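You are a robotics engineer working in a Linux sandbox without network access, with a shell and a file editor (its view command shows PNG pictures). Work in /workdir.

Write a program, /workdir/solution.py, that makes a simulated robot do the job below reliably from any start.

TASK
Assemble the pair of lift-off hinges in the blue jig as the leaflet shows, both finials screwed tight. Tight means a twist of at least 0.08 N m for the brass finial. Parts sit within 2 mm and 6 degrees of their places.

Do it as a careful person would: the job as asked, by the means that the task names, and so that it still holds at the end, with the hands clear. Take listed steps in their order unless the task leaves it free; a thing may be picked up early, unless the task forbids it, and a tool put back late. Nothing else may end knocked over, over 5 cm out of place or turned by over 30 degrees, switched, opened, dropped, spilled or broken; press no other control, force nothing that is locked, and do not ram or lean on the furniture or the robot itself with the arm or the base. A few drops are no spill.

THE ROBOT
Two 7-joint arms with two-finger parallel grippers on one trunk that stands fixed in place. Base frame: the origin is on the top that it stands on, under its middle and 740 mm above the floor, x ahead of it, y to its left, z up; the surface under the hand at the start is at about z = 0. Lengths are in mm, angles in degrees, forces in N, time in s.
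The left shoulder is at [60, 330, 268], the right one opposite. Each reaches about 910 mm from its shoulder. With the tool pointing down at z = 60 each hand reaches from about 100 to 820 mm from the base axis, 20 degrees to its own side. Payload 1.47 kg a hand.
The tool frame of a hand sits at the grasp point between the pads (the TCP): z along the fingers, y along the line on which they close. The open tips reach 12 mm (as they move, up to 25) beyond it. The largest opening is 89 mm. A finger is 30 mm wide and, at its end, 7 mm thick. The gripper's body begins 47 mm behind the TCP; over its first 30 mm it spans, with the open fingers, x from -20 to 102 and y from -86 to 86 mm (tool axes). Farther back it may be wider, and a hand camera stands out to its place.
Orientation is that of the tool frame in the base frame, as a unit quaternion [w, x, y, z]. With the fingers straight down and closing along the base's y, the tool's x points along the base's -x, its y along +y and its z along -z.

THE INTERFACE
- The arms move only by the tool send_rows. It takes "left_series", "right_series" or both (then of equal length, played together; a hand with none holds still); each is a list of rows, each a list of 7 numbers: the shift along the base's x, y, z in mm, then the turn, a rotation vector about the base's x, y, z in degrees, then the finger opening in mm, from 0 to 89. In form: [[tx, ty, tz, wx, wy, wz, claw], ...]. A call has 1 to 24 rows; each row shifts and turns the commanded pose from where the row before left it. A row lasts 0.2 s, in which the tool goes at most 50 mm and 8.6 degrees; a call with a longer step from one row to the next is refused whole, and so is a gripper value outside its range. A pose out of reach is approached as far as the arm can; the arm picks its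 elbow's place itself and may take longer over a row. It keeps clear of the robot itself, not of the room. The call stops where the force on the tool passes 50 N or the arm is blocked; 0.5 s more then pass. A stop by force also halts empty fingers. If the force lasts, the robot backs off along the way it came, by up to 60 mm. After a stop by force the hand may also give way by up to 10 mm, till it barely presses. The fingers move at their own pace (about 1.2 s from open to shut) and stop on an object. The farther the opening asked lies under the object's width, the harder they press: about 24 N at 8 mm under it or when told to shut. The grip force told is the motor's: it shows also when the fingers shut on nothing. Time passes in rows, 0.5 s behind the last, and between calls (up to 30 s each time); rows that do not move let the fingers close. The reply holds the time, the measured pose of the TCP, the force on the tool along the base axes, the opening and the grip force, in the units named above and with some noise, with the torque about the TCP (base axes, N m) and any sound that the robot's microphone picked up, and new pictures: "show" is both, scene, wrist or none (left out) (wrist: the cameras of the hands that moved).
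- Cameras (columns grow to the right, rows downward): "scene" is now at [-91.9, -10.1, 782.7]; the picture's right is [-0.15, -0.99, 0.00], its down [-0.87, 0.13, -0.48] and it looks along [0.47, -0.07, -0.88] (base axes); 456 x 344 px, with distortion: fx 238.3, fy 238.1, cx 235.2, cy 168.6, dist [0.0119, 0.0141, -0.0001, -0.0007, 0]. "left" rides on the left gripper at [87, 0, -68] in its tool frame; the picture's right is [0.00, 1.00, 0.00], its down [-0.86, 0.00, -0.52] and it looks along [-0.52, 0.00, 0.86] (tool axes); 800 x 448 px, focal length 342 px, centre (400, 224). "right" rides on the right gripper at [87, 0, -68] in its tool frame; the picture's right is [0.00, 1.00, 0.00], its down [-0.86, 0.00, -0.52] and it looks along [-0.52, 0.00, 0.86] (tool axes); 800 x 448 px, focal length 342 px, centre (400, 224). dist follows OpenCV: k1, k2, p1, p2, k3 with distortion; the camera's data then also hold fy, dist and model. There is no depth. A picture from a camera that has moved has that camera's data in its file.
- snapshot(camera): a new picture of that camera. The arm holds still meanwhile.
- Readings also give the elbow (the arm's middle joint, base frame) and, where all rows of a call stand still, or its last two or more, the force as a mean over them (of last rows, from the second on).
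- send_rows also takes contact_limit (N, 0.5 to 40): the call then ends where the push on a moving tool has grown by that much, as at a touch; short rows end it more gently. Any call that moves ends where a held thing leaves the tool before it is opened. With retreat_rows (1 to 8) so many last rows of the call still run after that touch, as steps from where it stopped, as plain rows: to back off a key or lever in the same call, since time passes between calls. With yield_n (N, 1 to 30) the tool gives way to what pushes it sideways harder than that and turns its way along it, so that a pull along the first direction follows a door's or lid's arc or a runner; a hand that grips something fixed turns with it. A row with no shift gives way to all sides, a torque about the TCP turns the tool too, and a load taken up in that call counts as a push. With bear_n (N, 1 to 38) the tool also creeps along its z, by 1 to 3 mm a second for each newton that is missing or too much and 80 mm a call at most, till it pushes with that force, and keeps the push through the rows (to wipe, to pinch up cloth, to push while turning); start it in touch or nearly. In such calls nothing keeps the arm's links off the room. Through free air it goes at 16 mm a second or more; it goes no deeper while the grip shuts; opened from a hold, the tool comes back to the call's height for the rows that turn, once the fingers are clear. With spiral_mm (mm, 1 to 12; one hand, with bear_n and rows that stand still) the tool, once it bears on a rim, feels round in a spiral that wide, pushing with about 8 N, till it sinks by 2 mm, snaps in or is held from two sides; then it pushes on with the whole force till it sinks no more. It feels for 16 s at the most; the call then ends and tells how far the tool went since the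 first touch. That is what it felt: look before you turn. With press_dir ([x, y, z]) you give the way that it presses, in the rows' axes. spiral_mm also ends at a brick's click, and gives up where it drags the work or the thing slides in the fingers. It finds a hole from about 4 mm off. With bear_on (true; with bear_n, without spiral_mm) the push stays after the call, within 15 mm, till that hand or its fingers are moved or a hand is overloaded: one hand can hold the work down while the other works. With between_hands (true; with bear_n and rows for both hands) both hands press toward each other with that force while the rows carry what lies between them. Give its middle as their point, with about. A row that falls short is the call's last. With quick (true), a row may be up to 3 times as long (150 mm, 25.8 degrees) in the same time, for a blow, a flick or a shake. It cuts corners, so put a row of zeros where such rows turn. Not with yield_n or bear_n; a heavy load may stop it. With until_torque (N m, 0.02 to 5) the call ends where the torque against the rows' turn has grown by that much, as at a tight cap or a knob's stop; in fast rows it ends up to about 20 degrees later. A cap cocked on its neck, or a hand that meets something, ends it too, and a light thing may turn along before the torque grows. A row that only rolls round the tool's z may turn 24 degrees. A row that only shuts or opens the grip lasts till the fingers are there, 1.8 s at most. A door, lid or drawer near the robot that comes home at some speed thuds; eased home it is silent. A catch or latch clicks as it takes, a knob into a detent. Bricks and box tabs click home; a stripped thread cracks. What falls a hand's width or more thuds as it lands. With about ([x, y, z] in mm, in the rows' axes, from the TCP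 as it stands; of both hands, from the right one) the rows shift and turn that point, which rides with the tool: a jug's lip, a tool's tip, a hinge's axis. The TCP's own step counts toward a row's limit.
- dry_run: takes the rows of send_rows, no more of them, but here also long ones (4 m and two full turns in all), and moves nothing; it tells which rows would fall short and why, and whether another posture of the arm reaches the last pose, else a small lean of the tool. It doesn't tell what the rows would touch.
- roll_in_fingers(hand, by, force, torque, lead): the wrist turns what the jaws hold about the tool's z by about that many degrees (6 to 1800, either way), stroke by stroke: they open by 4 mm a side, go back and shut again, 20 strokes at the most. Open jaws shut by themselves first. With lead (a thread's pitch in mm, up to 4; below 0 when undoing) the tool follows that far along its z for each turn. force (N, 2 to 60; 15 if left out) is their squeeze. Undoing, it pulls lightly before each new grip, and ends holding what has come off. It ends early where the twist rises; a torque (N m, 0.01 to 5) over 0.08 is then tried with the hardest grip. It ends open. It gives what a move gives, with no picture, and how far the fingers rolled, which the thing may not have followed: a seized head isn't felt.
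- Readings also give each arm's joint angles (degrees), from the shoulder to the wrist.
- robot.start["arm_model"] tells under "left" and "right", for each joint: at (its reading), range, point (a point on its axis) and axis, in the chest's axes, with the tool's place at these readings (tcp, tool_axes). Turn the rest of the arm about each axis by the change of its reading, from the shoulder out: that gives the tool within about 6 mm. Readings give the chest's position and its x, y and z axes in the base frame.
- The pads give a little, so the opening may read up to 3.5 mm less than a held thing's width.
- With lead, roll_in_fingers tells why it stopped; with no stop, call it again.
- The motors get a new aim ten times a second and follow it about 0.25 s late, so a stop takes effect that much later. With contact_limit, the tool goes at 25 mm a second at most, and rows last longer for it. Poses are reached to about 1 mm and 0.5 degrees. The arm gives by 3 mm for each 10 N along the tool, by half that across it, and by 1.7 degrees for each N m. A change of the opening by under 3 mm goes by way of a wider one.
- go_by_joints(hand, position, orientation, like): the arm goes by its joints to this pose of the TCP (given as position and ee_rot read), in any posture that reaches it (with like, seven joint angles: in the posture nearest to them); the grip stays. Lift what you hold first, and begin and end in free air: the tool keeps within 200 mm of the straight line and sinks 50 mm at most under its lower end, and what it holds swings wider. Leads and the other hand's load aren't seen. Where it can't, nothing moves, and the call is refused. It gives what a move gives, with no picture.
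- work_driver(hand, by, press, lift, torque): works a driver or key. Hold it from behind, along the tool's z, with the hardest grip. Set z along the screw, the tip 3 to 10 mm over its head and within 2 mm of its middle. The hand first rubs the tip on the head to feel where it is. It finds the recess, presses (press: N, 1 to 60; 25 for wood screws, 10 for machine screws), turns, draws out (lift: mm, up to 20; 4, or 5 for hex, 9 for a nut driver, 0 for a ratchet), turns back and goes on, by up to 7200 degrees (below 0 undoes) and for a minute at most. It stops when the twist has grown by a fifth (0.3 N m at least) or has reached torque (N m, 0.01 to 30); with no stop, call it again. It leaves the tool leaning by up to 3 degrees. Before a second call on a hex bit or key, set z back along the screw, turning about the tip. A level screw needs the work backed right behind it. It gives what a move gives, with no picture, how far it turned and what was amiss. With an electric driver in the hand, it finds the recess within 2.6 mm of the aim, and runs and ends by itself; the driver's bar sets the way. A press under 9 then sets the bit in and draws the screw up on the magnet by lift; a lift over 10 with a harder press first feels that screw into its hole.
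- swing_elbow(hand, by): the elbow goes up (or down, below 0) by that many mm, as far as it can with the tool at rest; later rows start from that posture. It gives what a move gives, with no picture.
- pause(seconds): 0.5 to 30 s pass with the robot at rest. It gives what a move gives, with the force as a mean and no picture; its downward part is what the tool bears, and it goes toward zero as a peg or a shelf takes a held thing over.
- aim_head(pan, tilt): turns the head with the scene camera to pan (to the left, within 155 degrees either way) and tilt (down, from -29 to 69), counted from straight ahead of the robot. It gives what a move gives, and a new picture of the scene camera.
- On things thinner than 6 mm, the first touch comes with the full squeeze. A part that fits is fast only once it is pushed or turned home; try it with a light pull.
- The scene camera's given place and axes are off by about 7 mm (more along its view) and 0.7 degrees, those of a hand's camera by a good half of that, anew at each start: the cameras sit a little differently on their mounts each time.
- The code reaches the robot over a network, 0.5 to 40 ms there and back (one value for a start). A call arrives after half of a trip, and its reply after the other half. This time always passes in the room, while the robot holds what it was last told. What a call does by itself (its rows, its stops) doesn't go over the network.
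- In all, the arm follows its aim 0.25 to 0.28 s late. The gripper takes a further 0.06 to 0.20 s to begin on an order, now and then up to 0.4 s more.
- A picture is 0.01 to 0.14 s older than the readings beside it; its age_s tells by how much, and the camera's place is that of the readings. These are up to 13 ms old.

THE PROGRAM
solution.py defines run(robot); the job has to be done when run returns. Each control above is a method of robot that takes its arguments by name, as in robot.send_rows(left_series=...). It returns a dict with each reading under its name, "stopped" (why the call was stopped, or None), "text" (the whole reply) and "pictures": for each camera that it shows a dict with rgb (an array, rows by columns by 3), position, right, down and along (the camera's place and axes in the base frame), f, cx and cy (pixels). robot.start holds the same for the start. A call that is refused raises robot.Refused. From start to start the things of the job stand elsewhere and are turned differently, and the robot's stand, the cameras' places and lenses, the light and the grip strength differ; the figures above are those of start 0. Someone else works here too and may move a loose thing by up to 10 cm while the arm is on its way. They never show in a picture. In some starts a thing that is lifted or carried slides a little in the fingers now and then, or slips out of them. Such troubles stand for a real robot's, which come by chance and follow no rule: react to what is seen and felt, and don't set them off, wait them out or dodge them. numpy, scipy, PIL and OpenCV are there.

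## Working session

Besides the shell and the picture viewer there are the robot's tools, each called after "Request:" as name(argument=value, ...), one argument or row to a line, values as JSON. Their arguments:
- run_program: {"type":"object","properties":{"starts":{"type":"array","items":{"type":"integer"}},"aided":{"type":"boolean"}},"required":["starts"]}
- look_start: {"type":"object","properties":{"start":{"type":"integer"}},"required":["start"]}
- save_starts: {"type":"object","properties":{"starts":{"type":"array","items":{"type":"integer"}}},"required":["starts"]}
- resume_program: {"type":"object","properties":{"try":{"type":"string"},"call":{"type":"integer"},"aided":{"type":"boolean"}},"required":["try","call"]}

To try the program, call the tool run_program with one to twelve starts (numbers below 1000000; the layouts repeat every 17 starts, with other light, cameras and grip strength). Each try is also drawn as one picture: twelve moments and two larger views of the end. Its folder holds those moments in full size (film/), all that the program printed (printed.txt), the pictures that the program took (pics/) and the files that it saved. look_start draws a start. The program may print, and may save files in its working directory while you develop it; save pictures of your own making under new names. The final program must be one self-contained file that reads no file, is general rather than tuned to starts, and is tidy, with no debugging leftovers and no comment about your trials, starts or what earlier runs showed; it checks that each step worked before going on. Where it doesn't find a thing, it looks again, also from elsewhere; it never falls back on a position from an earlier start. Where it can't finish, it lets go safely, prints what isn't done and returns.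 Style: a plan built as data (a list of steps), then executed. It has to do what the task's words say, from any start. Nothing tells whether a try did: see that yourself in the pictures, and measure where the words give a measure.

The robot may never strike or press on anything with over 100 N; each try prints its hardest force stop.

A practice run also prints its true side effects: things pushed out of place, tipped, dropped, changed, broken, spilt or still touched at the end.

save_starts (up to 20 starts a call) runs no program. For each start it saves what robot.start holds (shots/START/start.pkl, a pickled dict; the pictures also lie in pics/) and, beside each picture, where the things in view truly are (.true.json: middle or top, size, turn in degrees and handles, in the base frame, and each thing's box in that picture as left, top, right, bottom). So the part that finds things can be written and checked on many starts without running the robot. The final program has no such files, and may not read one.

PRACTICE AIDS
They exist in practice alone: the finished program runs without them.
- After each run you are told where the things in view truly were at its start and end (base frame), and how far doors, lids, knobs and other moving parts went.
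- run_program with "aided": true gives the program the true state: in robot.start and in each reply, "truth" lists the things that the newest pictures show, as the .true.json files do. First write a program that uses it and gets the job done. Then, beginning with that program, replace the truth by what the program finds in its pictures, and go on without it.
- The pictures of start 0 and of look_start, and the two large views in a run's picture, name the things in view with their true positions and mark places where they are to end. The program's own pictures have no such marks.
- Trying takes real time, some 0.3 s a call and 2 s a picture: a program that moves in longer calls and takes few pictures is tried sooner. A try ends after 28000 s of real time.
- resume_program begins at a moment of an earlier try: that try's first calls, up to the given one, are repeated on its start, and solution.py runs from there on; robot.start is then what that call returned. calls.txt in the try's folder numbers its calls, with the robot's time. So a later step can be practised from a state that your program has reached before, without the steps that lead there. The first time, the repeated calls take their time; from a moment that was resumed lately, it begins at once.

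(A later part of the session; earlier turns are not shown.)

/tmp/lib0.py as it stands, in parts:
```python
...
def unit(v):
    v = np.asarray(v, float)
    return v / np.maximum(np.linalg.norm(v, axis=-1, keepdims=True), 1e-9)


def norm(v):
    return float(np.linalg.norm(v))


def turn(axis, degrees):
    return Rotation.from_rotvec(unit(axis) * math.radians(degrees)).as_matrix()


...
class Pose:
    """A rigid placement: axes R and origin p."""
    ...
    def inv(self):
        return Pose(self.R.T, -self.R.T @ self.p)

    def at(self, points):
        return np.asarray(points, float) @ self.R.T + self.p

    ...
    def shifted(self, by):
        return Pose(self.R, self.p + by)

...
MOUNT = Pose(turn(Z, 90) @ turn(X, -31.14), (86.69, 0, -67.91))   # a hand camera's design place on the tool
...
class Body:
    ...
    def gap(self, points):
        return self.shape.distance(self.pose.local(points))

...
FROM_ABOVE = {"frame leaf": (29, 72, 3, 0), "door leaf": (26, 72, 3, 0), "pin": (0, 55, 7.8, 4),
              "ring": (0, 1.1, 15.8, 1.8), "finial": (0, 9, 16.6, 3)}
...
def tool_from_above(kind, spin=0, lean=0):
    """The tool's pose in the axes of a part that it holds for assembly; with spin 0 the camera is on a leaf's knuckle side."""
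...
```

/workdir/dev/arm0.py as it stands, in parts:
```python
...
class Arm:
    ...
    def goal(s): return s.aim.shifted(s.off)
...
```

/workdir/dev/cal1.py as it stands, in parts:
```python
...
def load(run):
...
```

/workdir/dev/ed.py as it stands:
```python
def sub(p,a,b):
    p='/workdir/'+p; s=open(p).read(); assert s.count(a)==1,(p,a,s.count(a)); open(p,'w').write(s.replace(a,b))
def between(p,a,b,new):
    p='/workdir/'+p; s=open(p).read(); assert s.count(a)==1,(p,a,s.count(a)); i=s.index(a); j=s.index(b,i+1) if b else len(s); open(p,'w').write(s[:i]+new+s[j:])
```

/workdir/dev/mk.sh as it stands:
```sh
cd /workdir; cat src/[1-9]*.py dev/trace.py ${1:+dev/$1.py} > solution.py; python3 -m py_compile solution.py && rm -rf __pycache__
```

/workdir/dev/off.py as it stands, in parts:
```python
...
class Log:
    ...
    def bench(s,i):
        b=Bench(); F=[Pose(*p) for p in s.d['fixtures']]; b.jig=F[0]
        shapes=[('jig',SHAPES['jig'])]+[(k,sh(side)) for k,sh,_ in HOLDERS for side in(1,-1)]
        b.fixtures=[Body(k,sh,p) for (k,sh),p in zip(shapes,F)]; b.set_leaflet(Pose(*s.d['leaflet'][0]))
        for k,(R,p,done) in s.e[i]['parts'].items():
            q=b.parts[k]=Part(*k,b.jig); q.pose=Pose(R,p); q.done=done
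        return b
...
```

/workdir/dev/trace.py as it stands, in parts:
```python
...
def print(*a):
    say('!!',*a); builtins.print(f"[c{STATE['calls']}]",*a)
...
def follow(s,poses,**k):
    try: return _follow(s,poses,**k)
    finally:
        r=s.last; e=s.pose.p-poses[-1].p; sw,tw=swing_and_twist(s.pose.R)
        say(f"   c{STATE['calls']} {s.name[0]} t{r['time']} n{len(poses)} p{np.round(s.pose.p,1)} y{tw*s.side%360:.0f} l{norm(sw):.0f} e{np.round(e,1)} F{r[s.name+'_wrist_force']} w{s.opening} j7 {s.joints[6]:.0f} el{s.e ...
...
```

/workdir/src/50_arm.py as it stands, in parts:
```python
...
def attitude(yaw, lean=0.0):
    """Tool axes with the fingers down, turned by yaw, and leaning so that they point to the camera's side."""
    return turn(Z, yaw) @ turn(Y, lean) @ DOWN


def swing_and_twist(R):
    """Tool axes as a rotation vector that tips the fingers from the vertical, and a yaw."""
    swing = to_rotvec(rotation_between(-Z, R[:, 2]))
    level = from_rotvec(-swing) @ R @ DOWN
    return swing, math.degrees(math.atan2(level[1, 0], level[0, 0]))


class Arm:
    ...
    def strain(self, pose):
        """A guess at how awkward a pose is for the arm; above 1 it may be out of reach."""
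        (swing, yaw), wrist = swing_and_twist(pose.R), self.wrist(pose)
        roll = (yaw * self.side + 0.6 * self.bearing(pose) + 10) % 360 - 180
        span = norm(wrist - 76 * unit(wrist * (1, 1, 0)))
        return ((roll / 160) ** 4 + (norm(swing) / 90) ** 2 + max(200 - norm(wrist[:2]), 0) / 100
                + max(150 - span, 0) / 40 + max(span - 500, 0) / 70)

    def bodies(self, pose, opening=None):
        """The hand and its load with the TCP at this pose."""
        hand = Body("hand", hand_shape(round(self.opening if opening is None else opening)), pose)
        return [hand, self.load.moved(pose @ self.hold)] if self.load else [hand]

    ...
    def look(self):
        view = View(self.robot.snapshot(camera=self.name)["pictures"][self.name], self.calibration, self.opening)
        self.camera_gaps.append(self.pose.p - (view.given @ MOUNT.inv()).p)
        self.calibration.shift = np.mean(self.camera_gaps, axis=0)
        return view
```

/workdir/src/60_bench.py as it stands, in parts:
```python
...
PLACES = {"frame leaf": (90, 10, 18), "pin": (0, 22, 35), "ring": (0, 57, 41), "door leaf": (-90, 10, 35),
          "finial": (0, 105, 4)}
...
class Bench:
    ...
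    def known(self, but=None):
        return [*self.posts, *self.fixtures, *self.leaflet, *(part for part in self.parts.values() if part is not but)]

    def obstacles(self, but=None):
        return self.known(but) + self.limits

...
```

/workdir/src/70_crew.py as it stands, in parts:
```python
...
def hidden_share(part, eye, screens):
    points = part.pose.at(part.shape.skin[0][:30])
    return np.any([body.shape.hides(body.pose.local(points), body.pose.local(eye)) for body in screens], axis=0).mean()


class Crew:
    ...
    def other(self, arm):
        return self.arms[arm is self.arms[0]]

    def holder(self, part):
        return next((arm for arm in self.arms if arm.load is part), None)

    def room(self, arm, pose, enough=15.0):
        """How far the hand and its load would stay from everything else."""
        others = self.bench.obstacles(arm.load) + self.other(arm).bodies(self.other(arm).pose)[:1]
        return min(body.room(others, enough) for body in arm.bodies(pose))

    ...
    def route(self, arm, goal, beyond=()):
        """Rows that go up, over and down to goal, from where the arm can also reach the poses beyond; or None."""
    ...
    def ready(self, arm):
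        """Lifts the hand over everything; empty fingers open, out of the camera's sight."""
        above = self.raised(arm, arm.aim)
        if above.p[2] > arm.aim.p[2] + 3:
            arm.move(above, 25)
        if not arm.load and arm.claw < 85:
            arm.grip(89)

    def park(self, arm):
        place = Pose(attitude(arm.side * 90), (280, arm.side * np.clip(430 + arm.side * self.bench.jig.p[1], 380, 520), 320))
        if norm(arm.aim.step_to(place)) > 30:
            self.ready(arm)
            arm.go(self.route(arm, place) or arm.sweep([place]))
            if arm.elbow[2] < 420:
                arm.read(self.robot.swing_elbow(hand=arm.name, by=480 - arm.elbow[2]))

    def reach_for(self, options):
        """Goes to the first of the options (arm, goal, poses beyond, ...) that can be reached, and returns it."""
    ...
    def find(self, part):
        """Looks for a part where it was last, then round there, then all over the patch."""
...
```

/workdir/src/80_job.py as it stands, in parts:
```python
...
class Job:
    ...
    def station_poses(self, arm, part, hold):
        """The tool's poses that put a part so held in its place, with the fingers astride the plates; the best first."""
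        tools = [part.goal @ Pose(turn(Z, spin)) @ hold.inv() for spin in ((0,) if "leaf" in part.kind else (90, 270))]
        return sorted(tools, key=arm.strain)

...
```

Request:
run_program(
  starts=[0,3,4,5,6,9],
  aided=true,
)

```text
start 0: the program ran to its end; ended at 121 s after 78 calls; force stops 0; side effects: none; picture: runs/022_start0/film.png
truly, at the start (base frame, mm): frame leaf middle [350.0, 169.0, 58.0], turned 90.0 degrees; steel pivot pin middle [245.0, 125.0, 46.0], turned -90.0 degrees; door leaf middle [271.0, 269.0, 7.0], turned 69.0 degrees; frame leaf middle [350.0, -309.0, 58.0], turned -90.0 degrees; steel pivot pin middle [245.0, -265.0, 46.0], turned -90.0 degrees; door leaf middle [373.0, -471.0, 5.0], turned -67.0 degrees; brass finial middle [408.0, 295.0, 13.0], turned -129.0 degrees; brass finial middle [446.0, -269.0, 13.0], turned 63.0 degrees; leaflet middle [590.0, -154.0, 133.0], turned -95.0 degrees
truly, at the end (base frame, mm): frame leaf middle [297.0, 17.0, 21.0], turned 175.0 degrees; steel pivot pin middle [245.0, 125.0, 46.0], turned -90.0 degrees; brass bearing ring middle [237.0, 155.0, 27.0], turned -97.0 degrees; door leaf middle [271.0, 269.0, 7.0], turned 69.0 degrees; frame leaf middle [350.0, -309.0, 58.0], turned -90.0 degrees; steel pivot pin middle [245.0, -265.0, 46.0], turned -90.0 degrees; door leaf middle [373.0, -471.0, 5.0], turned -67.0 degrees; brass finial middle [408.0, 295.0, 13.0], turned -129.0 degrees; brass finial middle [446.0, -269.0, 13.0], turned 63.0 degrees; grooved roller middle [310.0, 460.0, 9.0], turned -90.0 degrees; grooved roller middle [242.0, 495.0, 9.0], turned -90.0 degrees; grooved roller middle [310.0, 530.0, 9.0], turned -90.0 degrees; black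 bridge plate middle [400.0, 520.0, 21.0], turned -90.0 degrees; grooved roller middle [242.0, 565.0, 9.0], turned -90.0 degrees; grooved roller middle [310.0, 600.0, 9.0], turned -90.0 degrees; guide pillar middle [185.0, -770.0, 54.0], turned -90.0 degrees
[c58] seat: no arm finds a way there
[c60] seat: no arm finds a way there
[c62] seat: no arm finds a way there
[c64] seat: no arm finds a way there
[c66] seat: no arm finds a way there
[c68] seat: no arm finds a way there
[c70] seat: no arm finds a way there
[c72] seat: no arm finds a way there
[c72] Not done: seat left frame leaf, seat right frame leaf, seat left pin, seat right pin, seat left ring, seat right ring, seat left door leaf, seat right door leaf, screw left finial, screw right finial, check left frame leaf, check right frame leaf
[c75] leave: the left frame leaf has slipped out of the left hand
calls 78 pictures 14 real 181 cpu 43

start 3: the program ran to its end; ended at 127 s after 82 calls; force stops 0; side effects: none; picture: runs/022_start3/film.png
truly, at the start (base frame, mm): frame leaf middle [300.0, 169.0, 58.0], turned 90.0 degrees; door leaf middle [305.0, 72.0, 18.0], turned 102.0 degrees; frame leaf middle [300.0, -309.0, 58.0], turned -90.0 degrees; door leaf middle [356.0, -178.0, 8.0], turned -120.0 degrees; brass finial middle [358.0, -55.0, 13.0], turned -140.0 degrees; brass finial middle [381.0, -281.0, 13.0], turned 69.0 degrees; leaflet middle [536.0, -124.0, 133.0], turned -86.0 degrees
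truly, at the end (base frame, mm): frame leaf middle [131.0, -96.0, 50.0], turned 120.0 degrees; steel pivot pin middle [195.0, 125.0, 46.0], turned -90.0 degrees; brass bearing ring middle [199.0, 166.0, 27.0], turned -110.0 degrees; door leaf middle [305.0, 72.0, 18.0], turned 102.0 degrees; frame leaf middle [300.0, -309.0, 58.0], turned -90.0 degrees; door leaf middle [356.0, -178.0, 8.0], turned -120.0 degrees; grooved roller middle [260.0, 460.0, 9.0], turned -90.0 degrees; black bridge plate middle [350.0, 520.0, 21.0], turned -90.0 degrees; grooved roller middle [260.0, 530.0, 9.0], turned -90.0 degrees; grooved roller middle [260.0, 600.0, 9.0], turned -90.0 degrees; guide pillar middle [135.0, -770.0, 54.0], turned -90.0 degrees; hole punch middle [85.0, -770.0, 29.0], turned -90.0 degrees; guide pillar middle [135.0, -830.0, 54.0], turned -90.0 degrees
[c58] seat: no arm finds a way there
[c60] seat: no arm finds a way there
[c62] seat: no arm finds a way there
[c64] seat: no arm finds a way there
[c66] seat: no arm finds a way there
[c68] seat: no arm finds a way there
[c70] seat: no arm finds a way there
[c72] seat: no arm finds a way there
[c72] Not done: seat left frame leaf, seat right frame leaf, seat left pin, seat right pin, seat left ring, seat right ring, seat left door leaf, seat right door leaf, screw left finial, screw right finial, check left frame leaf, check right frame leaf
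calls 82 pictures 14 real 176 cpu 42

start 4: the program ran to its end; ended at 175 s after 117 calls; force stops 0; side effects: none; picture: runs/022_start4/film.png
truly, at the start (base frame, mm): frame leaf middle [350.0, 319.0, 58.0], turned 90.0 degrees; door leaf middle [186.0, 260.0, 5.0], turned 30.0 degrees; frame leaf middle [350.0, -159.0, 58.0], turned -90.0 degrees; door leaf middle [425.0, 4.0, 5.0], turned 168.0 degrees; brass finial middle [439.0, -239.0, 13.0], turned 81.0 degrees; leaflet middle [579.0, 33.0, 133.0], turned -91.0 degrees
truly, at the end (base frame, mm): frame leaf middle [330.0, 167.0, 60.0], turned 90.0 degrees; steel pivot pin middle [245.0, 275.0, 46.0], turned -90.0 degrees; brass bearing ring middle [242.0, 336.0, 27.0], turned -177.0 degrees; door leaf middle [186.0, 260.0, 5.0], turned 30.0 degrees; frame leaf middle [180.0, 31.0, 50.0], turned -121.0 degrees; door leaf middle [425.0, 4.0, 5.0], turned 168.0 degrees; brass finial middle [200.0, 182.0, 13.0], turned -95.0 degrees; grooved roller middle [310.0, 610.0, 9.0], turned -90.0 degrees; grooved roller middle [242.0, 645.0, 9.0], turned -90.0 degrees; grooved roller middle [310.0, 680.0, 9.0], turned -90.0 degrees; black bridge plate middle [400.0, 670.0, 21.0], turned -90.0 degrees; guide pillar middle [185.0, -620.0, 54.0], turned -90.0 degrees; grooved roller middle [242.0, 715.0, 9.0], turned -90.0 degrees; grooved roller middle [310.0, 750.0, 9.0], turned -90.0 degrees; hole punch middle [135.0, -620.0, 29.0], turned -90.0 degrees; guide pillar middle [185.0, -680.0, 54.0], turned -90.0 degrees
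[c58] seat: no arm finds a way there
[c60] seat: no arm finds a way there
[c62] seat: no arm finds a way there
[c93] seat: no arm finds a way there
[c95] seat: no arm finds a way there
[c97] seat: no arm finds a way there
[c99] seat: no arm finds a way there
[c101] seat: no arm finds a way there
[c103] seat: no arm finds a way there
[c105] seat: no arm finds a way there
[c107] seat: no arm finds a way there
[c107] Not done: seat right frame leaf, seat left pin, seat right pin, seat left ring, seat right ring, seat left door leaf, seat right door leaf, screw left finial, screw right finial, check left frame leaf, check right frame leaf
calls 117 pictures 18 real 233 cpu 50

start 5: the program ran to its end; ended at 132 s after 83 calls; force stops 0; side effects: none; picture: runs/022_start5/film.png
truly, at the start (base frame, mm): frame leaf middle [350.0, 169.0, 58.0], turned 90.0 degrees; door leaf middle [215.0, 285.0, 5.0], turned -58.0 degrees; frame leaf middle [350.0, -309.0, 58.0], turned -90.0 degrees; brass finial middle [401.0, -329.0, 13.0], turned 118.0 degrees; leaflet middle [527.0, -65.0, 133.0], turned -99.0 degrees
truly, at the end (base frame, mm): frame leaf middle [180.0, 5.0, 50.0], turned 120.0 degrees; steel pivot pin middle [245.0, 125.0, 46.0], turned -90.0 degrees; brass bearing ring middle [252.0, 201.0, 27.0], turned -98.0 degrees; door leaf middle [215.0, 285.0, 5.0], turned -58.0 degrees; frame leaf middle [350.0, -309.0, 58.0], turned -90.0 degrees; door leaf middle [177.0, -425.0, 5.0], turned 137.0 degrees; grooved roller middle [310.0, 460.0, 9.0], turned -90.0 degrees; grooved roller middle [242.0, 495.0, 9.0], turned -90.0 degrees; grooved roller middle [310.0, 530.0, 9.0], turned -90.0 degrees; black bridge plate middle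 [400.0, 520.0, 21.0], turned -90.0 degrees; grooved roller middle [242.0, 565.0, 9.0], turned -90.0 degrees; grooved roller middle [310.0, 600.0, 9.0], turned -90.0 degrees; guide pillar middle [185.0, -770.0, 54.0], turned -90.0 degrees; hole punch middle [135.0, -770.0, 29.0], turned -90.0 degrees; guide pillar middle [185.0, -830.0, 54.0], turned -90.0 degrees; black thumb screw middle [83.0, -785.0, 28.0], turned -90.0 degrees
[c59] seat: no arm finds a way there
[c61] seat: no arm finds a way there
[c63] seat: no arm finds a way there
[c65] seat: no arm finds a way there
[c67] seat: no arm finds a way there
[c69] seat: no arm finds a way there
[c71] seat: no arm finds a way there
[c73] seat: no arm finds a way there
[c73] Not done: seat left frame leaf, seat right frame leaf, seat left pin, seat right pin, seat left ring, seat right ring, seat left door leaf, seat right door leaf, screw left finial, screw right finial, check left frame leaf, check right frame leaf
calls 83 pictures 14 real 191 cpu 42

start 6: the program ran to its end; ended at 133 s after 89 calls; force stops 0; side effects: none; picture: runs/022_start6/film.png
truly, at the start (base frame, mm): frame leaf middle [350.0, 119.0, 58.0], turned 90.0 degrees; door leaf middle [304.0, 231.0, 9.0], turned -18.0 degrees; frame leaf middle [350.0, -359.0, 58.0], turned -90.0 degrees; door leaf middle [421.0, -478.0, 9.0], turned 79.0 degrees; brass finial middle [405.0, -107.0, 13.0], turned -105.0 degrees; leaflet middle [571.0, -81.0, 133.0], turned -96.0 degrees
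truly, at the end (base frame, mm): frame leaf middle [180.0, -72.0, 50.0], turned 119.0 degrees; steel pivot pin middle [245.0, 75.0, 46.0], turned -90.0 degrees; brass bearing ring middle [251.0, 141.0, 27.0], turned -105.0 degrees; door leaf middle [304.0, 231.0, 9.0], turned -18.0 degrees; frame leaf middle [350.0, -359.0, 58.0], turned -90.0 degrees; door leaf middle [421.0, -478.0, 9.0], turned 79.0 degrees; brass finial middle [328.0, -510.0, 13.0], turned -125.0 degrees; grooved roller middle [310.0, 410.0, 9.0], turned -90.0 degrees; grooved roller middle [242.0, 445.0, 9.0], turned -90.0 degrees; grooved roller middle [310.0, 480.0, 9.0], turned -90.0 degrees; black bridge plate middle [400.0, 470.0, 21.0], turned -90.0 degrees; grooved roller middle [242.0, 515.0, 9.0], turned -90.0 degrees; grooved roller middle [310.0, 550.0, 9.0], turned -90.0 degrees; guide pillar middle [185.0, -820.0, 54.0], turned -90.0 degrees; hole punch middle [135.0, -820.0, 29.0], turned -90.0 degrees; brass thumb nut middle [225.0, 690.0, 9.0], turned -90.0 degrees
[c60] seat: no arm finds a way there
[c63] seat: no arm finds a way there
[c66] seat: no arm finds a way there
[c69] seat: no arm finds a way there
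[c71] seat: no arm finds a way there
[c73] seat: no arm finds a way there
[c76] seat: no arm finds a way there
[c79] seat: no arm finds a way there
[c79] Not done: seat left frame leaf, seat right frame leaf, seat left pin, seat right pin, seat left ring, seat right ring, seat left door leaf, seat right door leaf, screw left finial, screw right finial, check left frame leaf, check right frame leaf
calls 89 pictures 14 real 202 cpu 47

start 9: the program ran to its end; ended at 164 s after 96 calls; force stops 0; side effects: none; picture: runs/022_start9/film.png
truly, at the start (base frame, mm): frame leaf middle [350.0, 219.0, 58.0], turned 90.0 degrees; door leaf middle [269.0, 81.0, 9.0], turned 24.0 degrees; frame leaf middle [350.0, -259.0, 58.0], turned -90.0 degrees; door leaf middle [393.0, -59.0, 9.0], turned 45.0 degrees; brass finial middle [339.0, -417.0, 13.0], turned 50.0 degrees; leaflet middle [595.0, -96.0, 133.0], turned -91.0 degrees; grooved roller middle [310.0, 510.0, 9.0], turned -90.0 degrees
truly, at the end (base frame, mm): frame leaf middle [180.0, -94.0, 50.0], turned 120.0 degrees; steel pivot pin middle [245.0, 175.0, 46.0], turned -90.0 degrees; brass bearing ring middle [240.0, 223.0, 27.0], turned -90.0 degrees; door leaf middle [203.0, 88.0, 5.0], turned 34.0 degrees; frame leaf middle [350.0, -259.0, 58.0], turned -90.0 degrees; door leaf middle [393.0, -59.0, 9.0], turned 45.0 degrees; brass finial middle [339.0, -417.0, 13.0], turned 50.0 degrees; grooved roller middle [310.0, 510.0, 9.0], turned -90.0 degrees; grooved roller middle [242.0, 545.0, 9.0], turned -90.0 degrees; grooved roller middle [310.0, 580.0, 9.0], turned -90.0 degrees; black bridge plate middle [400.0, 570.0, 21.0], turned -90.0 degrees; grooved roller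 middle [242.0, 615.0, 9.0], turned -90.0 degrees; guide pillar middle [185.0, -720.0, 54.0], turned -90.0 degrees; grooved roller middle [310.0, 650.0, 9.0], turned -90.0 degrees; hole punch middle [135.0, -720.0, 29.0], turned -90.0 degrees; guide pillar middle [185.0, -780.0, 54.0], turned -90.0 degrees
[c49] make_room: the left door leaf is not where it was
[c72] seat: no arm finds a way there
[c74] seat: no arm finds a way there
[c76] seat: no arm finds a way there
[c78] seat: no arm finds a way there
[c80] seat: no arm finds a way there
[c82] seat: no arm finds a way there
[c84] seat: no arm finds a way there
[c86] seat: no arm finds a way there
[c86] Not done: seat left frame leaf, seat right frame leaf, seat left pin, seat right pin, seat left ring, seat right ring, seat left door leaf, seat right door leaf, screw left finial, screw right finial, check left frame leaf, check right frame leaf
calls 96 pictures 18 real 214 cpu 56
```

```bash
cd /workdir; tail -40 runs/022_start4/trace.txt | head -12 | cut -c1-200; grep -n "side view" runs/022_start4/trace.txt | head -5; cat > dev/fake.py <<'E'
from off import *
class Fake:
    Refused=ValueError
    def __init__(s):
        s.start=pickle.load(open('/workdir/shots/0/start.pkl','rb'))
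    def dry_run(s,**k): return dict(text='every row is in reach')
def job_at(L,i):
    job=Job(Fake()); job.bench=job.crew.bench=L.bench(i)
    job.bench.limits=[]
    for arm in job.crew.arms:
        arm.pose=arm.aim=Pose(attitude(arm.side*90),(280,arm.side*np.clip(430+arm.side*job.bench.jig.p[1],380,520),320)); arm.opening=arm.claw=89; arm.joints=[0]*6+[-90]
    return job
E
cat > dev/f2.py <<'E'
import sys; sys.path.insert(0,'/workdir/dev')
from fake import *
L=Log('022_start0'); job=job_at(L,13); crew=job.crew
part=job.bench.parts['frame leaf',1]; holder,arm=crew.arms
holder.load=part; holder.hold=tool_from_above(part.kind).inv(); holder.opening=3
holder.pose=holder.aim=(part.goal@holder.hold.inv()).shifted(48*Z); part.pose=holder.pose@holder.hold
out=[]
for bearing, slope, roll in itertools.product(range(0, 360, 20), (45, 60), range(0, 360, 45)):
    R = turn(Z, bearing) @ turn(Y, slope) @ attitude(roll)
    for distance in (105, 140,180):
        pose = Pose(R, part.middle - R @ (30, 0, distance))
        if arm.strain(pose)<1.2:
            others=job.bench.obstacles(part)
            h=arm.bodies(pose)[0]
            out.append((h.room(holder.bodies(holder.pose)[:1],40),h.room(others,40),arm.strain(pose),bearing,slope,roll,distance,*(pose.at(MOUNT.p)-part.middle)))
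out=np.array(out); print(len(out)); print(out[np.argsort(-np.minimum(out[:,0],out[:,1])+out[:,2])][:30])
print(out[out[:,6]<150][:,0].max())
E
python3 dev/f2.py
```

```text
!! seat: no arm finds a way there
- carry_to_station
   c95 r t141.0 n5 p[331.  -16.4 155.2] y91 l0 e[ 1.3 -1.4  0.7] F[-0.7, 0.1, -1.8] w2.7 j7 -42 el565  
- side view
!! seat: no arm finds a way there
- carry_to_station
   c97 r t143.8 n5 p[331.3 -15.5 157.3] y90 l0 e[ 1.6 -0.5  2.8] F[0.0, -0.1, -1.4] w2.7 j7 -42 el565  
- side view
!! seat: no arm finds a way there
- carry_to_station
   c99 r t146.6 n5 p[327.9 -12.6 158.3] y90 l0 e[-1.8  2.4  3.8] F[0.5, 1.2, -0.9] w2.7 j7 -42 el567  
- side view
74:- side view
78:- side view
82:- side view
86:- side view
90:  side view 14 from [ -27. -152.  150.] (2.0s)
407
[[  40.     40.      0.45  280.     60.    315.    180.     73.28 -184.74  158.67]
 [  40.     40.      0.56  280.     60.      0.    180.     32.36 -183.52  173.05]
 [  40.     40.      0.68  220.     45.    315.    180.    -86.81 -125.17  203.64]
 [  40.     40.      0.76  260.     60.     45.    180.    -73.28 -184.74  158.67]
 [  39.66   40.      0.47  300.     60.    315.    180.    132.04 -148.53  158.67]
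 [  40.     40.      0.91  160.     60.    315.    140.   -164.07   17.06  138.67]
 [  40.     40.      0.93  260.     60.      0.    180.    -32.36 -183.52  173.05]
 [  40.     40.      1.    300.     45.     45.    180.     38.76 -147.31  203.64]
 [  38.78   40.      0.27  140.     45.     45.    180.    -86.81  125.17  203.64]
 [  36.     40.      0.43  300.     45.      0.    180.     67.61 -117.1   215.38]
 [  40.     35.37    0.94  160.     60.    315.    180.   -196.62   28.91  158.67]
 [  40.     34.11    0.66  300.     60.      0.    180.     93.18 -161.39  173.05]
 [  34.06   40.      0.69  160.     45.    315.    180.   -151.8    12.59  203.64]
 [  33.21   40.      0.99  280.     60.     45.    180.     -5.68 -198.66  158.67]
 [  32.29   32.04    0.94  340.     45.    315.    180.    151.8   -12.59  203.64]
 [  31.74   31.54    0.56  160.     60.    180.    140.   -195.83   71.28   54.86]
 [  30.83   40.      0.58  320.     45.      0.    180.    103.58  -86.91  215.38]
 [  30.54   40.      0.49  300.     60.    180.    180.    121.52 -210.48   74.86]
 [  30.87   40.      0.89  160.     60.    315.    105.   -135.59    6.69  121.17]
 [  30.82   40.      1.17  220.     45.      0.    180.   -103.58  -86.91  215.38]
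 [  29.41   40.      0.28  260.     45.      0.    180.    -23.48 -133.16  215.38]
 [  29.42   40.      0.34  280.     45.      0.    180.     23.48 -133.16  215.38]
 [  32.51   28.75    1.1   120.     45.     45.    180.    -38.76  147.31  203.64]
 [  39.58   27.69    0.34  160.     45.      0.    180.   -127.06   46.25  215.38]
 [  40.     26.74    0.54  160.     60.      0.    140.   -142.56   51.89  153.05]
 [  32.27   26.31    0.25  200.     45.     45.    180.   -151.8   -12.59  203.64]
 [  36.45   26.32    0.42  140.     45.      0.    180.   -103.58   86.91  215.38]
 [  32.47   26.51    1.07  140.     45.    315.    180.   -138.34   63.75  203.64]
 [  40.     25.66    0.55  160.     60.    180.    180.   -228.38   83.13   74.86]
 [  24.41   40.      0.54  280.     60.    180.    180.     42.2  -239.35   74.86]]
40.0
```

```bash
cd /workdir; cat > /tmp/e.py <<'E'
import sys; sys.path.insert(0,'/workdir/dev')
from ed import *
A='src/50_arm.py'; Bn='src/60_bench.py'; C='src/70_crew.py'; J='src/80_job.py'; T='dev/trace.py'
between(C,'    def side_view','    def find(self','''    def side_poses(self, holder):
        """Poses from which the other hand sees a held part, best along the line on which the fingers shut."""
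        arm, part, options = self.other(holder), holder.load, []
        screens = [body for body in self.bench.known(part) if body.gap(part.middle) < 120] + holder.bodies(holder.pose)[:1]
        own_sight = unit(holder.pose.at(MOUNT.p) - part.middle)
        for bearing, slope, roll, distance in itertools.product(range(0, 360, 20), (45, 60), range(0, 360, 45), (140, 180)):
            R = turn(Z, bearing) @ turn(Y, slope) @ attitude(roll)
            pose = Pose(R, part.middle - R @ (55, 0, distance))
            cost, eye = arm.strain(pose), pose.at(MOUNT.p)
            if cost < 1.2:
                sight = unit(eye - part.middle)
                cost += 3 * hidden_share(part, eye, screens) + (sight @ own_sight) ** 2 - 0.6 * abs(sight @ holder.pose.R[:, 1])
                options.append((cost + distance / 200 + 0.2 * part.failures * self.random.random(), pose))
        return (pose for _, pose in sorted(options, key=lambda option: option[0]) if self.room(arm, pose, 18) >= 18)

    def side_view(self, holder):
        arm = self.other(holder)
        self.ready(arm)
        arm.follow(self.reach_for((arm, pose, []) for pose in self.side_poses(holder))[0])
        view = arm.look()
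        self.park(arm)
        return view

''')
E
python3 /tmp/e.py; cat > dev/f2.py <<'E'
import sys; sys.path.insert(0,'/workdir/dev')
from fake import *
for run in sys.argv[1:]:
  L=Log(run); job=job_at(L,13); crew=job.crew; print(run,job.bench.jig.p)
  for kind in PLACES:
    for side in (1,-1):
      part=job.bench.parts[kind,side]
      for holder in crew.arms:
        if holder.side!=side and kind not in('door leaf','finial'): continue
        arm=crew.other(holder); keep=holder.pose
        holder.load=part; holder.hold=tool_from_above(part.kind).inv(); holder.opening=FROM_ABOVE[kind][2]
        holder.pose=holder.aim=job.station_poses(holder,part,holder.hold)[0].shifted((part.entry+30)*Z); part.pose=holder.pose@holder.hold
        t=time.time(); n=0
        for pose in crew.side_poses(holder):
            n+=1
            if crew.route(arm,pose): break
        else: print('NONE',end=' ')
        eye=pose.at(MOUNT.p); sw,yaw=swing_and_twist(pose.R)
        print(kind,side,holder.name,n,(eye-part.middle).round(),'strain %.2f lean %.0f yaw %.0f'%(arm.strain(pose),norm(sw),yaw*arm.side%360),'hid %.2f'%hidden_share(part,eye,holder.bodies(holder.pose)[:1]),'%.1fs'%(time.time()-t))
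        holder.load=None; holder.pose=holder.aim=keep; holder.opening=89
      part.pose=part.goal
E
python3 dev/f2.py 022_start0 022_start3
```

```text
022_start0 [329.85 -70.54   0.  ]
frame leaf 1 left 4 [-220.  -56.  105.] strain 0.61 lean 60 yaw 25 hid 0.13 0.8s
frame leaf -1 right 8 [-175.  -32.  175.] strain 0.25 lean 45 yaw 90 hid 0.23 1.3s
pin 1 left 8 [ 187. -128.  105.] strain 0.44 lean 60 yaw 175 hid 0.37 1.2s
pin -1 right 2 [-205.  -98.  105.] strain 0.45 lean 60 yaw 65 hid 0.33 0.4s
ring 1 left 4 [  68. -206.  124.] strain 0.44 lean 60 yaw 170 hid 0.30 0.8s
ring -1 right 1 [ 68. 206. 124.] strain 0.44 lean 60 yaw 170 hid 0.30 0.3s
door leaf 1 left 1 [158. -91. 104.] strain 0.45 lean 60 yaw 130 hid 0.30 0.5s
door leaf 1 right 1 [-217.  -79.   97.] strain 0.55 lean 60 yaw 20 hid 0.27 0.4s
door leaf -1 left 3 [-231.    0.   97.] strain 0.63 lean 60 yaw 360 hid 0.23 0.5s
door leaf -1 right 2 [117. 140. 104.] strain 0.44 lean 60 yaw 150 hid 0.30 0.4s
finial 1 left 3 [  40. -227.   97.] strain 0.54 lean 60 yaw 260 hid 0.20 0.6s
finial 1 right 2 [ 40. 227.  97.] strain 0.54 lean 60 yaw 260 hid 0.17 0.3s
finial -1 left 28 [ -40. -227.   97.] strain 0.54 lean 60 yaw 280 hid 0.17 2.1s
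finial -1 right 1 [ 68. 206. 124.] strain 0.44 lean 60 yaw 170 hid 0.23 0.2s
022_start3 [280.06 -70.11   0.  ]
frame leaf 1 left 8 [ 185. -114.  124.] strain 0.45 lean 60 yaw 130 hid 0.17 1.0s
frame leaf -1 right 5 [185. 114. 124.] strain 0.45 lean 60 yaw 130 hid 0.17 1.0s
pin 1 left 6 [ 187. -128.  105.] strain 0.44 lean 60 yaw 175 hid 0.37 1.0s
pin -1 right 6 [  7. 170. 123.] strain 0.79 lean 60 yaw 35 hid 0.00 1.1s
ring 1 left 1 [  68. -206.  124.] strain 0.44 lean 60 yaw 170 hid 0.30 0.3s
ring -1 right 1 [ 68. 206. 124.] strain 0.44 lean 60 yaw 170 hid 0.30 0.3s
door leaf 1 left 1 [158. -91. 104.] strain 0.45 lean 60 yaw 130 hid 0.30 0.5s
door leaf 1 right 4 [187. 128. 105.] strain 0.44 lean 60 yaw 175 hid 0.23 0.9s
door leaf -1 left 5 [ 187. -128.  105.] strain 0.44 lean 60 yaw 175 hid 0.20 0.8s
door leaf -1 right 1 [117. 140. 104.] strain 0.44 lean 60 yaw 150 hid 0.30 0.3s
finial 1 left 3 [  40. -227.   97.] strain 0.54 lean 60 yaw 260 hid 0.20 0.5s
finial 1 right 2 [ 40. 227.  97.] strain 0.54 lean 60 yaw 260 hid 0.17 0.4s
finial -1 left 30 [ -40. -227.   97.] strain 0.52 lean 60 yaw 280 hid 0.17 2.5s
finial -1 right 1 [ 68. 206. 124.] strain 0.44 lean 60 yaw 170 hid 0.23 0.2s
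```

```bash
cd /workdir; sh dev/mk.sh
```

```text
(no output)
```

Request:
run_program(
  starts=[0,3,5,9],
  aided=true,
)

```text
start 0: the program ran to its end; ended at 718 s after 550 calls; force stops 0; side effects: lift door is still touched; picture: runs/023_start0/film.png
truly, at the start (base frame, mm): frame leaf middle [350.0, 169.0, 58.0], turned 90.0 degrees; steel pivot pin middle [245.0, 125.0, 46.0], turned -90.0 degrees; door leaf middle [271.0, 269.0, 7.0], turned 69.0 degrees; frame leaf middle [350.0, -309.0, 58.0], turned -90.0 degrees; steel pivot pin middle [245.0, -265.0, 46.0], turned -90.0 degrees; door leaf middle [373.0, -471.0, 5.0], turned -67.0 degrees; brass finial middle [408.0, 295.0, 13.0], turned -129.0 degrees; brass finial middle [446.0, -269.0, 13.0], turned 63.0 degrees; leaflet middle [590.0, -154.0, 133.0], turned -95.0 degrees
truly, at the end (base frame, mm): frame leaf middle [330.0, 16.0, 60.0], turned 90.0 degrees; steel pivot pin middle [330.0, -5.0, 60.0], turned -134.0 degrees; brass bearing ring middle [330.0, -4.0, 60.0], turned -169.0 degrees; door leaf middle [350.0, -1.0, 224.0], turned -12.0 degrees; frame leaf middle [330.0, -157.0, 60.0], turned -89.0 degrees; steel pivot pin middle [330.0, -136.0, 60.0], turned -14.0 degrees; brass bearing ring middle [329.0, -136.0, 60.0], turned -74.0 degrees; door leaf middle [373.0, -471.0, 5.0], turned -67.0 degrees; brass finial middle [408.0, 295.0, 13.0], turned -129.0 degrees; brass finial middle [446.0, -269.0, 13.0], turned 63.0 degrees; leaflet middle [590.0, -154.0, 133.0], turned -95.0 degrees; guide pillar middle [185.0, -770.0, 54.0], turned -90.0 degrees
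[c87] seat: the right frame leaf has slipped out of the right hand
[c102] seat: the right frame leaf is not where it was
[c336] seat: no arm finds a way there
[c336] seat: no arm finds a way there
[c336] seat: no arm finds a way there
[c378] seat: the left door leaf has slipped out of the right hand
[c441] seat: no arm finds a way there
[c441] seat: no arm finds a way there
[c505] seat: the right arm fell short of its aim
[c510] seat: the right arm fell short of its aim
[c510] Not done: seat left door leaf, seat right door leaf, screw left finial, screw right finial, check left frame leaf, check right frame leaf
[c515] leave: the right arm fell short of its aim
[c520] leave: the right arm fell short of its aim
[c525] leave: the right arm fell short of its aim
[c530] leave: the right arm fell short of its aim
[c535] leave: the right arm fell short of its aim
[c540] leave: the right arm fell short of its aim
[c545] leave: the right arm fell short of its aim
[c550] leave: the right arm fell short of its aim
calls 550 pictures 86 real 657 cpu 97

start 3: the program ran to its end; ended at 955 s after 550 calls; force stops 0; side effects: none; picture: runs/023_start3/film.png
truly, at the start (base frame, mm): frame leaf middle [300.0, 169.0, 58.0], turned 90.0 degrees; door leaf middle [305.0, 72.0, 18.0], turned 102.0 degrees; frame leaf middle [300.0, -309.0, 58.0], turned -90.0 degrees; door leaf middle [356.0, -178.0, 8.0], turned -120.0 degrees; brass finial middle [358.0, -55.0, 13.0], turned -140.0 degrees; brass finial middle [381.0, -281.0, 13.0], turned 69.0 degrees; leaflet middle [536.0, -124.0, 133.0], turned -86.0 degrees
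truly, at the end (base frame, mm): frame leaf middle [280.0, 17.0, 60.0], turned 90.0 degrees; brass bearing ring middle [280.0, -4.0, 60.0], turned -158.0 degrees; door leaf middle [280.0, -19.0, 60.0], turned -90.0 degrees; frame leaf middle [280.0, -157.0, 60.0], turned -90.0 degrees; brass bearing ring middle [280.0, -136.0, 60.0], turned -5.0 degrees; door leaf middle [280.0, -120.0, 60.0], turned 91.0 degrees; brass finial middle [280.0, -3.0, 118.0], turned -75.0 degrees; brass finial middle [280.0, -136.0, 118.0], turned -79.0 degrees; grooved roller middle [260.0, 460.0, 9.0], turned -90.0 degrees; black bridge plate middle [350.0, 520.0, 21.0], turned -90.0 degrees; grooved roller middle [260.0, 530.0, 9.0], turned -90.0 degrees; grooved roller middle [260.0, 600.0, 9.0], turned -90.0 degrees; guide pillar middle [135.0, -770.0, 54.0], turned -90.0 degrees; hole punch middle [85.0, -770.0, 29.0], turned -90.0 degrees
[c157] seat: the right pin does not enter
[c385] screw: the left finial has slipped out of the right hand
calls 550 pictures 93 real 861 cpu 91

start 5: the program ran to its end; ended at 879 s after 545 calls; force stops 0; side effects: none; picture: runs/023_start5/film.png
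truly, at the start (base frame, mm): frame leaf middle [350.0, 169.0, 58.0], turned 90.0 degrees; door leaf middle [215.0, 285.0, 5.0], turned -58.0 degrees; frame leaf middle [350.0, -309.0, 58.0], turned -90.0 degrees; brass finial middle [401.0, -329.0, 13.0], turned 118.0 degrees; leaflet middle [527.0, -65.0, 133.0], turned -99.0 degrees
truly, at the end (base frame, mm): frame leaf middle [330.0, 17.0, 60.0], turned 90.0 degrees; door leaf middle [330.0, -20.0, 60.0], turned -89.0 degrees; frame leaf middle [330.0, -157.0, 60.0], turned -89.0 degrees; brass bearing ring middle [330.0, -136.0, 60.0], turned -61.0 degrees; door leaf middle [330.0, -120.0, 60.0], turned 90.0 degrees; brass finial middle [330.0, -136.0, 118.0], turned 49.0 degrees; grooved roller middle [310.0, 460.0, 9.0], turned -90.0 degrees; grooved roller middle [242.0, 495.0, 9.0], turned -90.0 degrees; grooved roller middle [310.0, 530.0, 9.0], turned -90.0 degrees; black bridge plate middle [400.0, 520.0, 21.0], turned -90.0 degrees; grooved roller middle [242.0, 565.0, 9.0], turned -90.0 degrees; grooved roller middle [310.0, 600.0, 9.0], turned -90.0 degrees; guide pillar middle [185.0, -770.0, 54.0], turned -90.0 degrees; hole punch middle [135.0, -770.0, 29.0], turned -90.0 degrees; guide pillar middle [185.0, -830.0, 54.0], turned -90.0 degrees; black thumb screw middle [83.0, -785.0, 28.0], turned -90.0 degrees
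calls 545 pictures 83 real 827 cpu 82

start 9: the program ran to its end; ended at 907 s after 510 calls; force stops 0; side effects: none; picture: runs/023_start9/film.png
truly, at the start (base frame, mm): frame leaf middle [350.0, 219.0, 58.0], turned 90.0 degrees; door leaf middle [269.0, 81.0, 9.0], turned 24.0 degrees; frame leaf middle [350.0, -259.0, 58.0], turned -90.0 degrees; door leaf middle [393.0, -59.0, 9.0], turned 45.0 degrees; brass finial middle [339.0, -417.0, 13.0], turned 50.0 degrees; leaflet middle [595.0, -96.0, 133.0], turned -91.0 degrees; grooved roller middle [310.0, 510.0, 9.0], turned -90.0 degrees
truly, at the end (base frame, mm): frame leaf middle [330.0, 67.0, 60.0], turned 90.0 degrees; brass bearing ring middle [330.0, 47.0, 60.0], turned -149.0 degrees; door leaf middle [330.0, 30.0, 60.0], turned -89.0 degrees; frame leaf middle [330.0, -107.0, 60.0], turned -90.0 degrees; door leaf middle [330.0, -70.0, 60.0], turned 91.0 degrees; brass finial middle [330.0, 46.0, 118.0], turned -49.0 degrees; brass finial middle [330.0, -86.0, 118.0], turned 38.0 degrees; grooved roller middle [310.0, 510.0, 9.0], turned -90.0 degrees; grooved roller middle [242.0, 545.0, 9.0], turned -90.0 degrees; grooved roller middle [310.0, 580.0, 9.0], turned -90.0 degrees; black bridge plate middle [400.0, 570.0, 21.0], turned -90.0 degrees; grooved roller middle [242.0, 615.0, 9.0], turned -90.0 degrees; guide pillar middle [185.0, -720.0, 54.0], turned -90.0 degrees; grooved roller middle [310.0, 650.0, 9.0], turned -90.0 degrees; hole punch middle [135.0, -720.0, 29.0], turned -90.0 degrees; guide pillar middle [185.0, -780.0, 54.0], turned -90.0 degrees
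[c55] make_room: the fingers did not shut on the left door leaf as they should
calls 510 pictures 87 real 822 cpu 84
```

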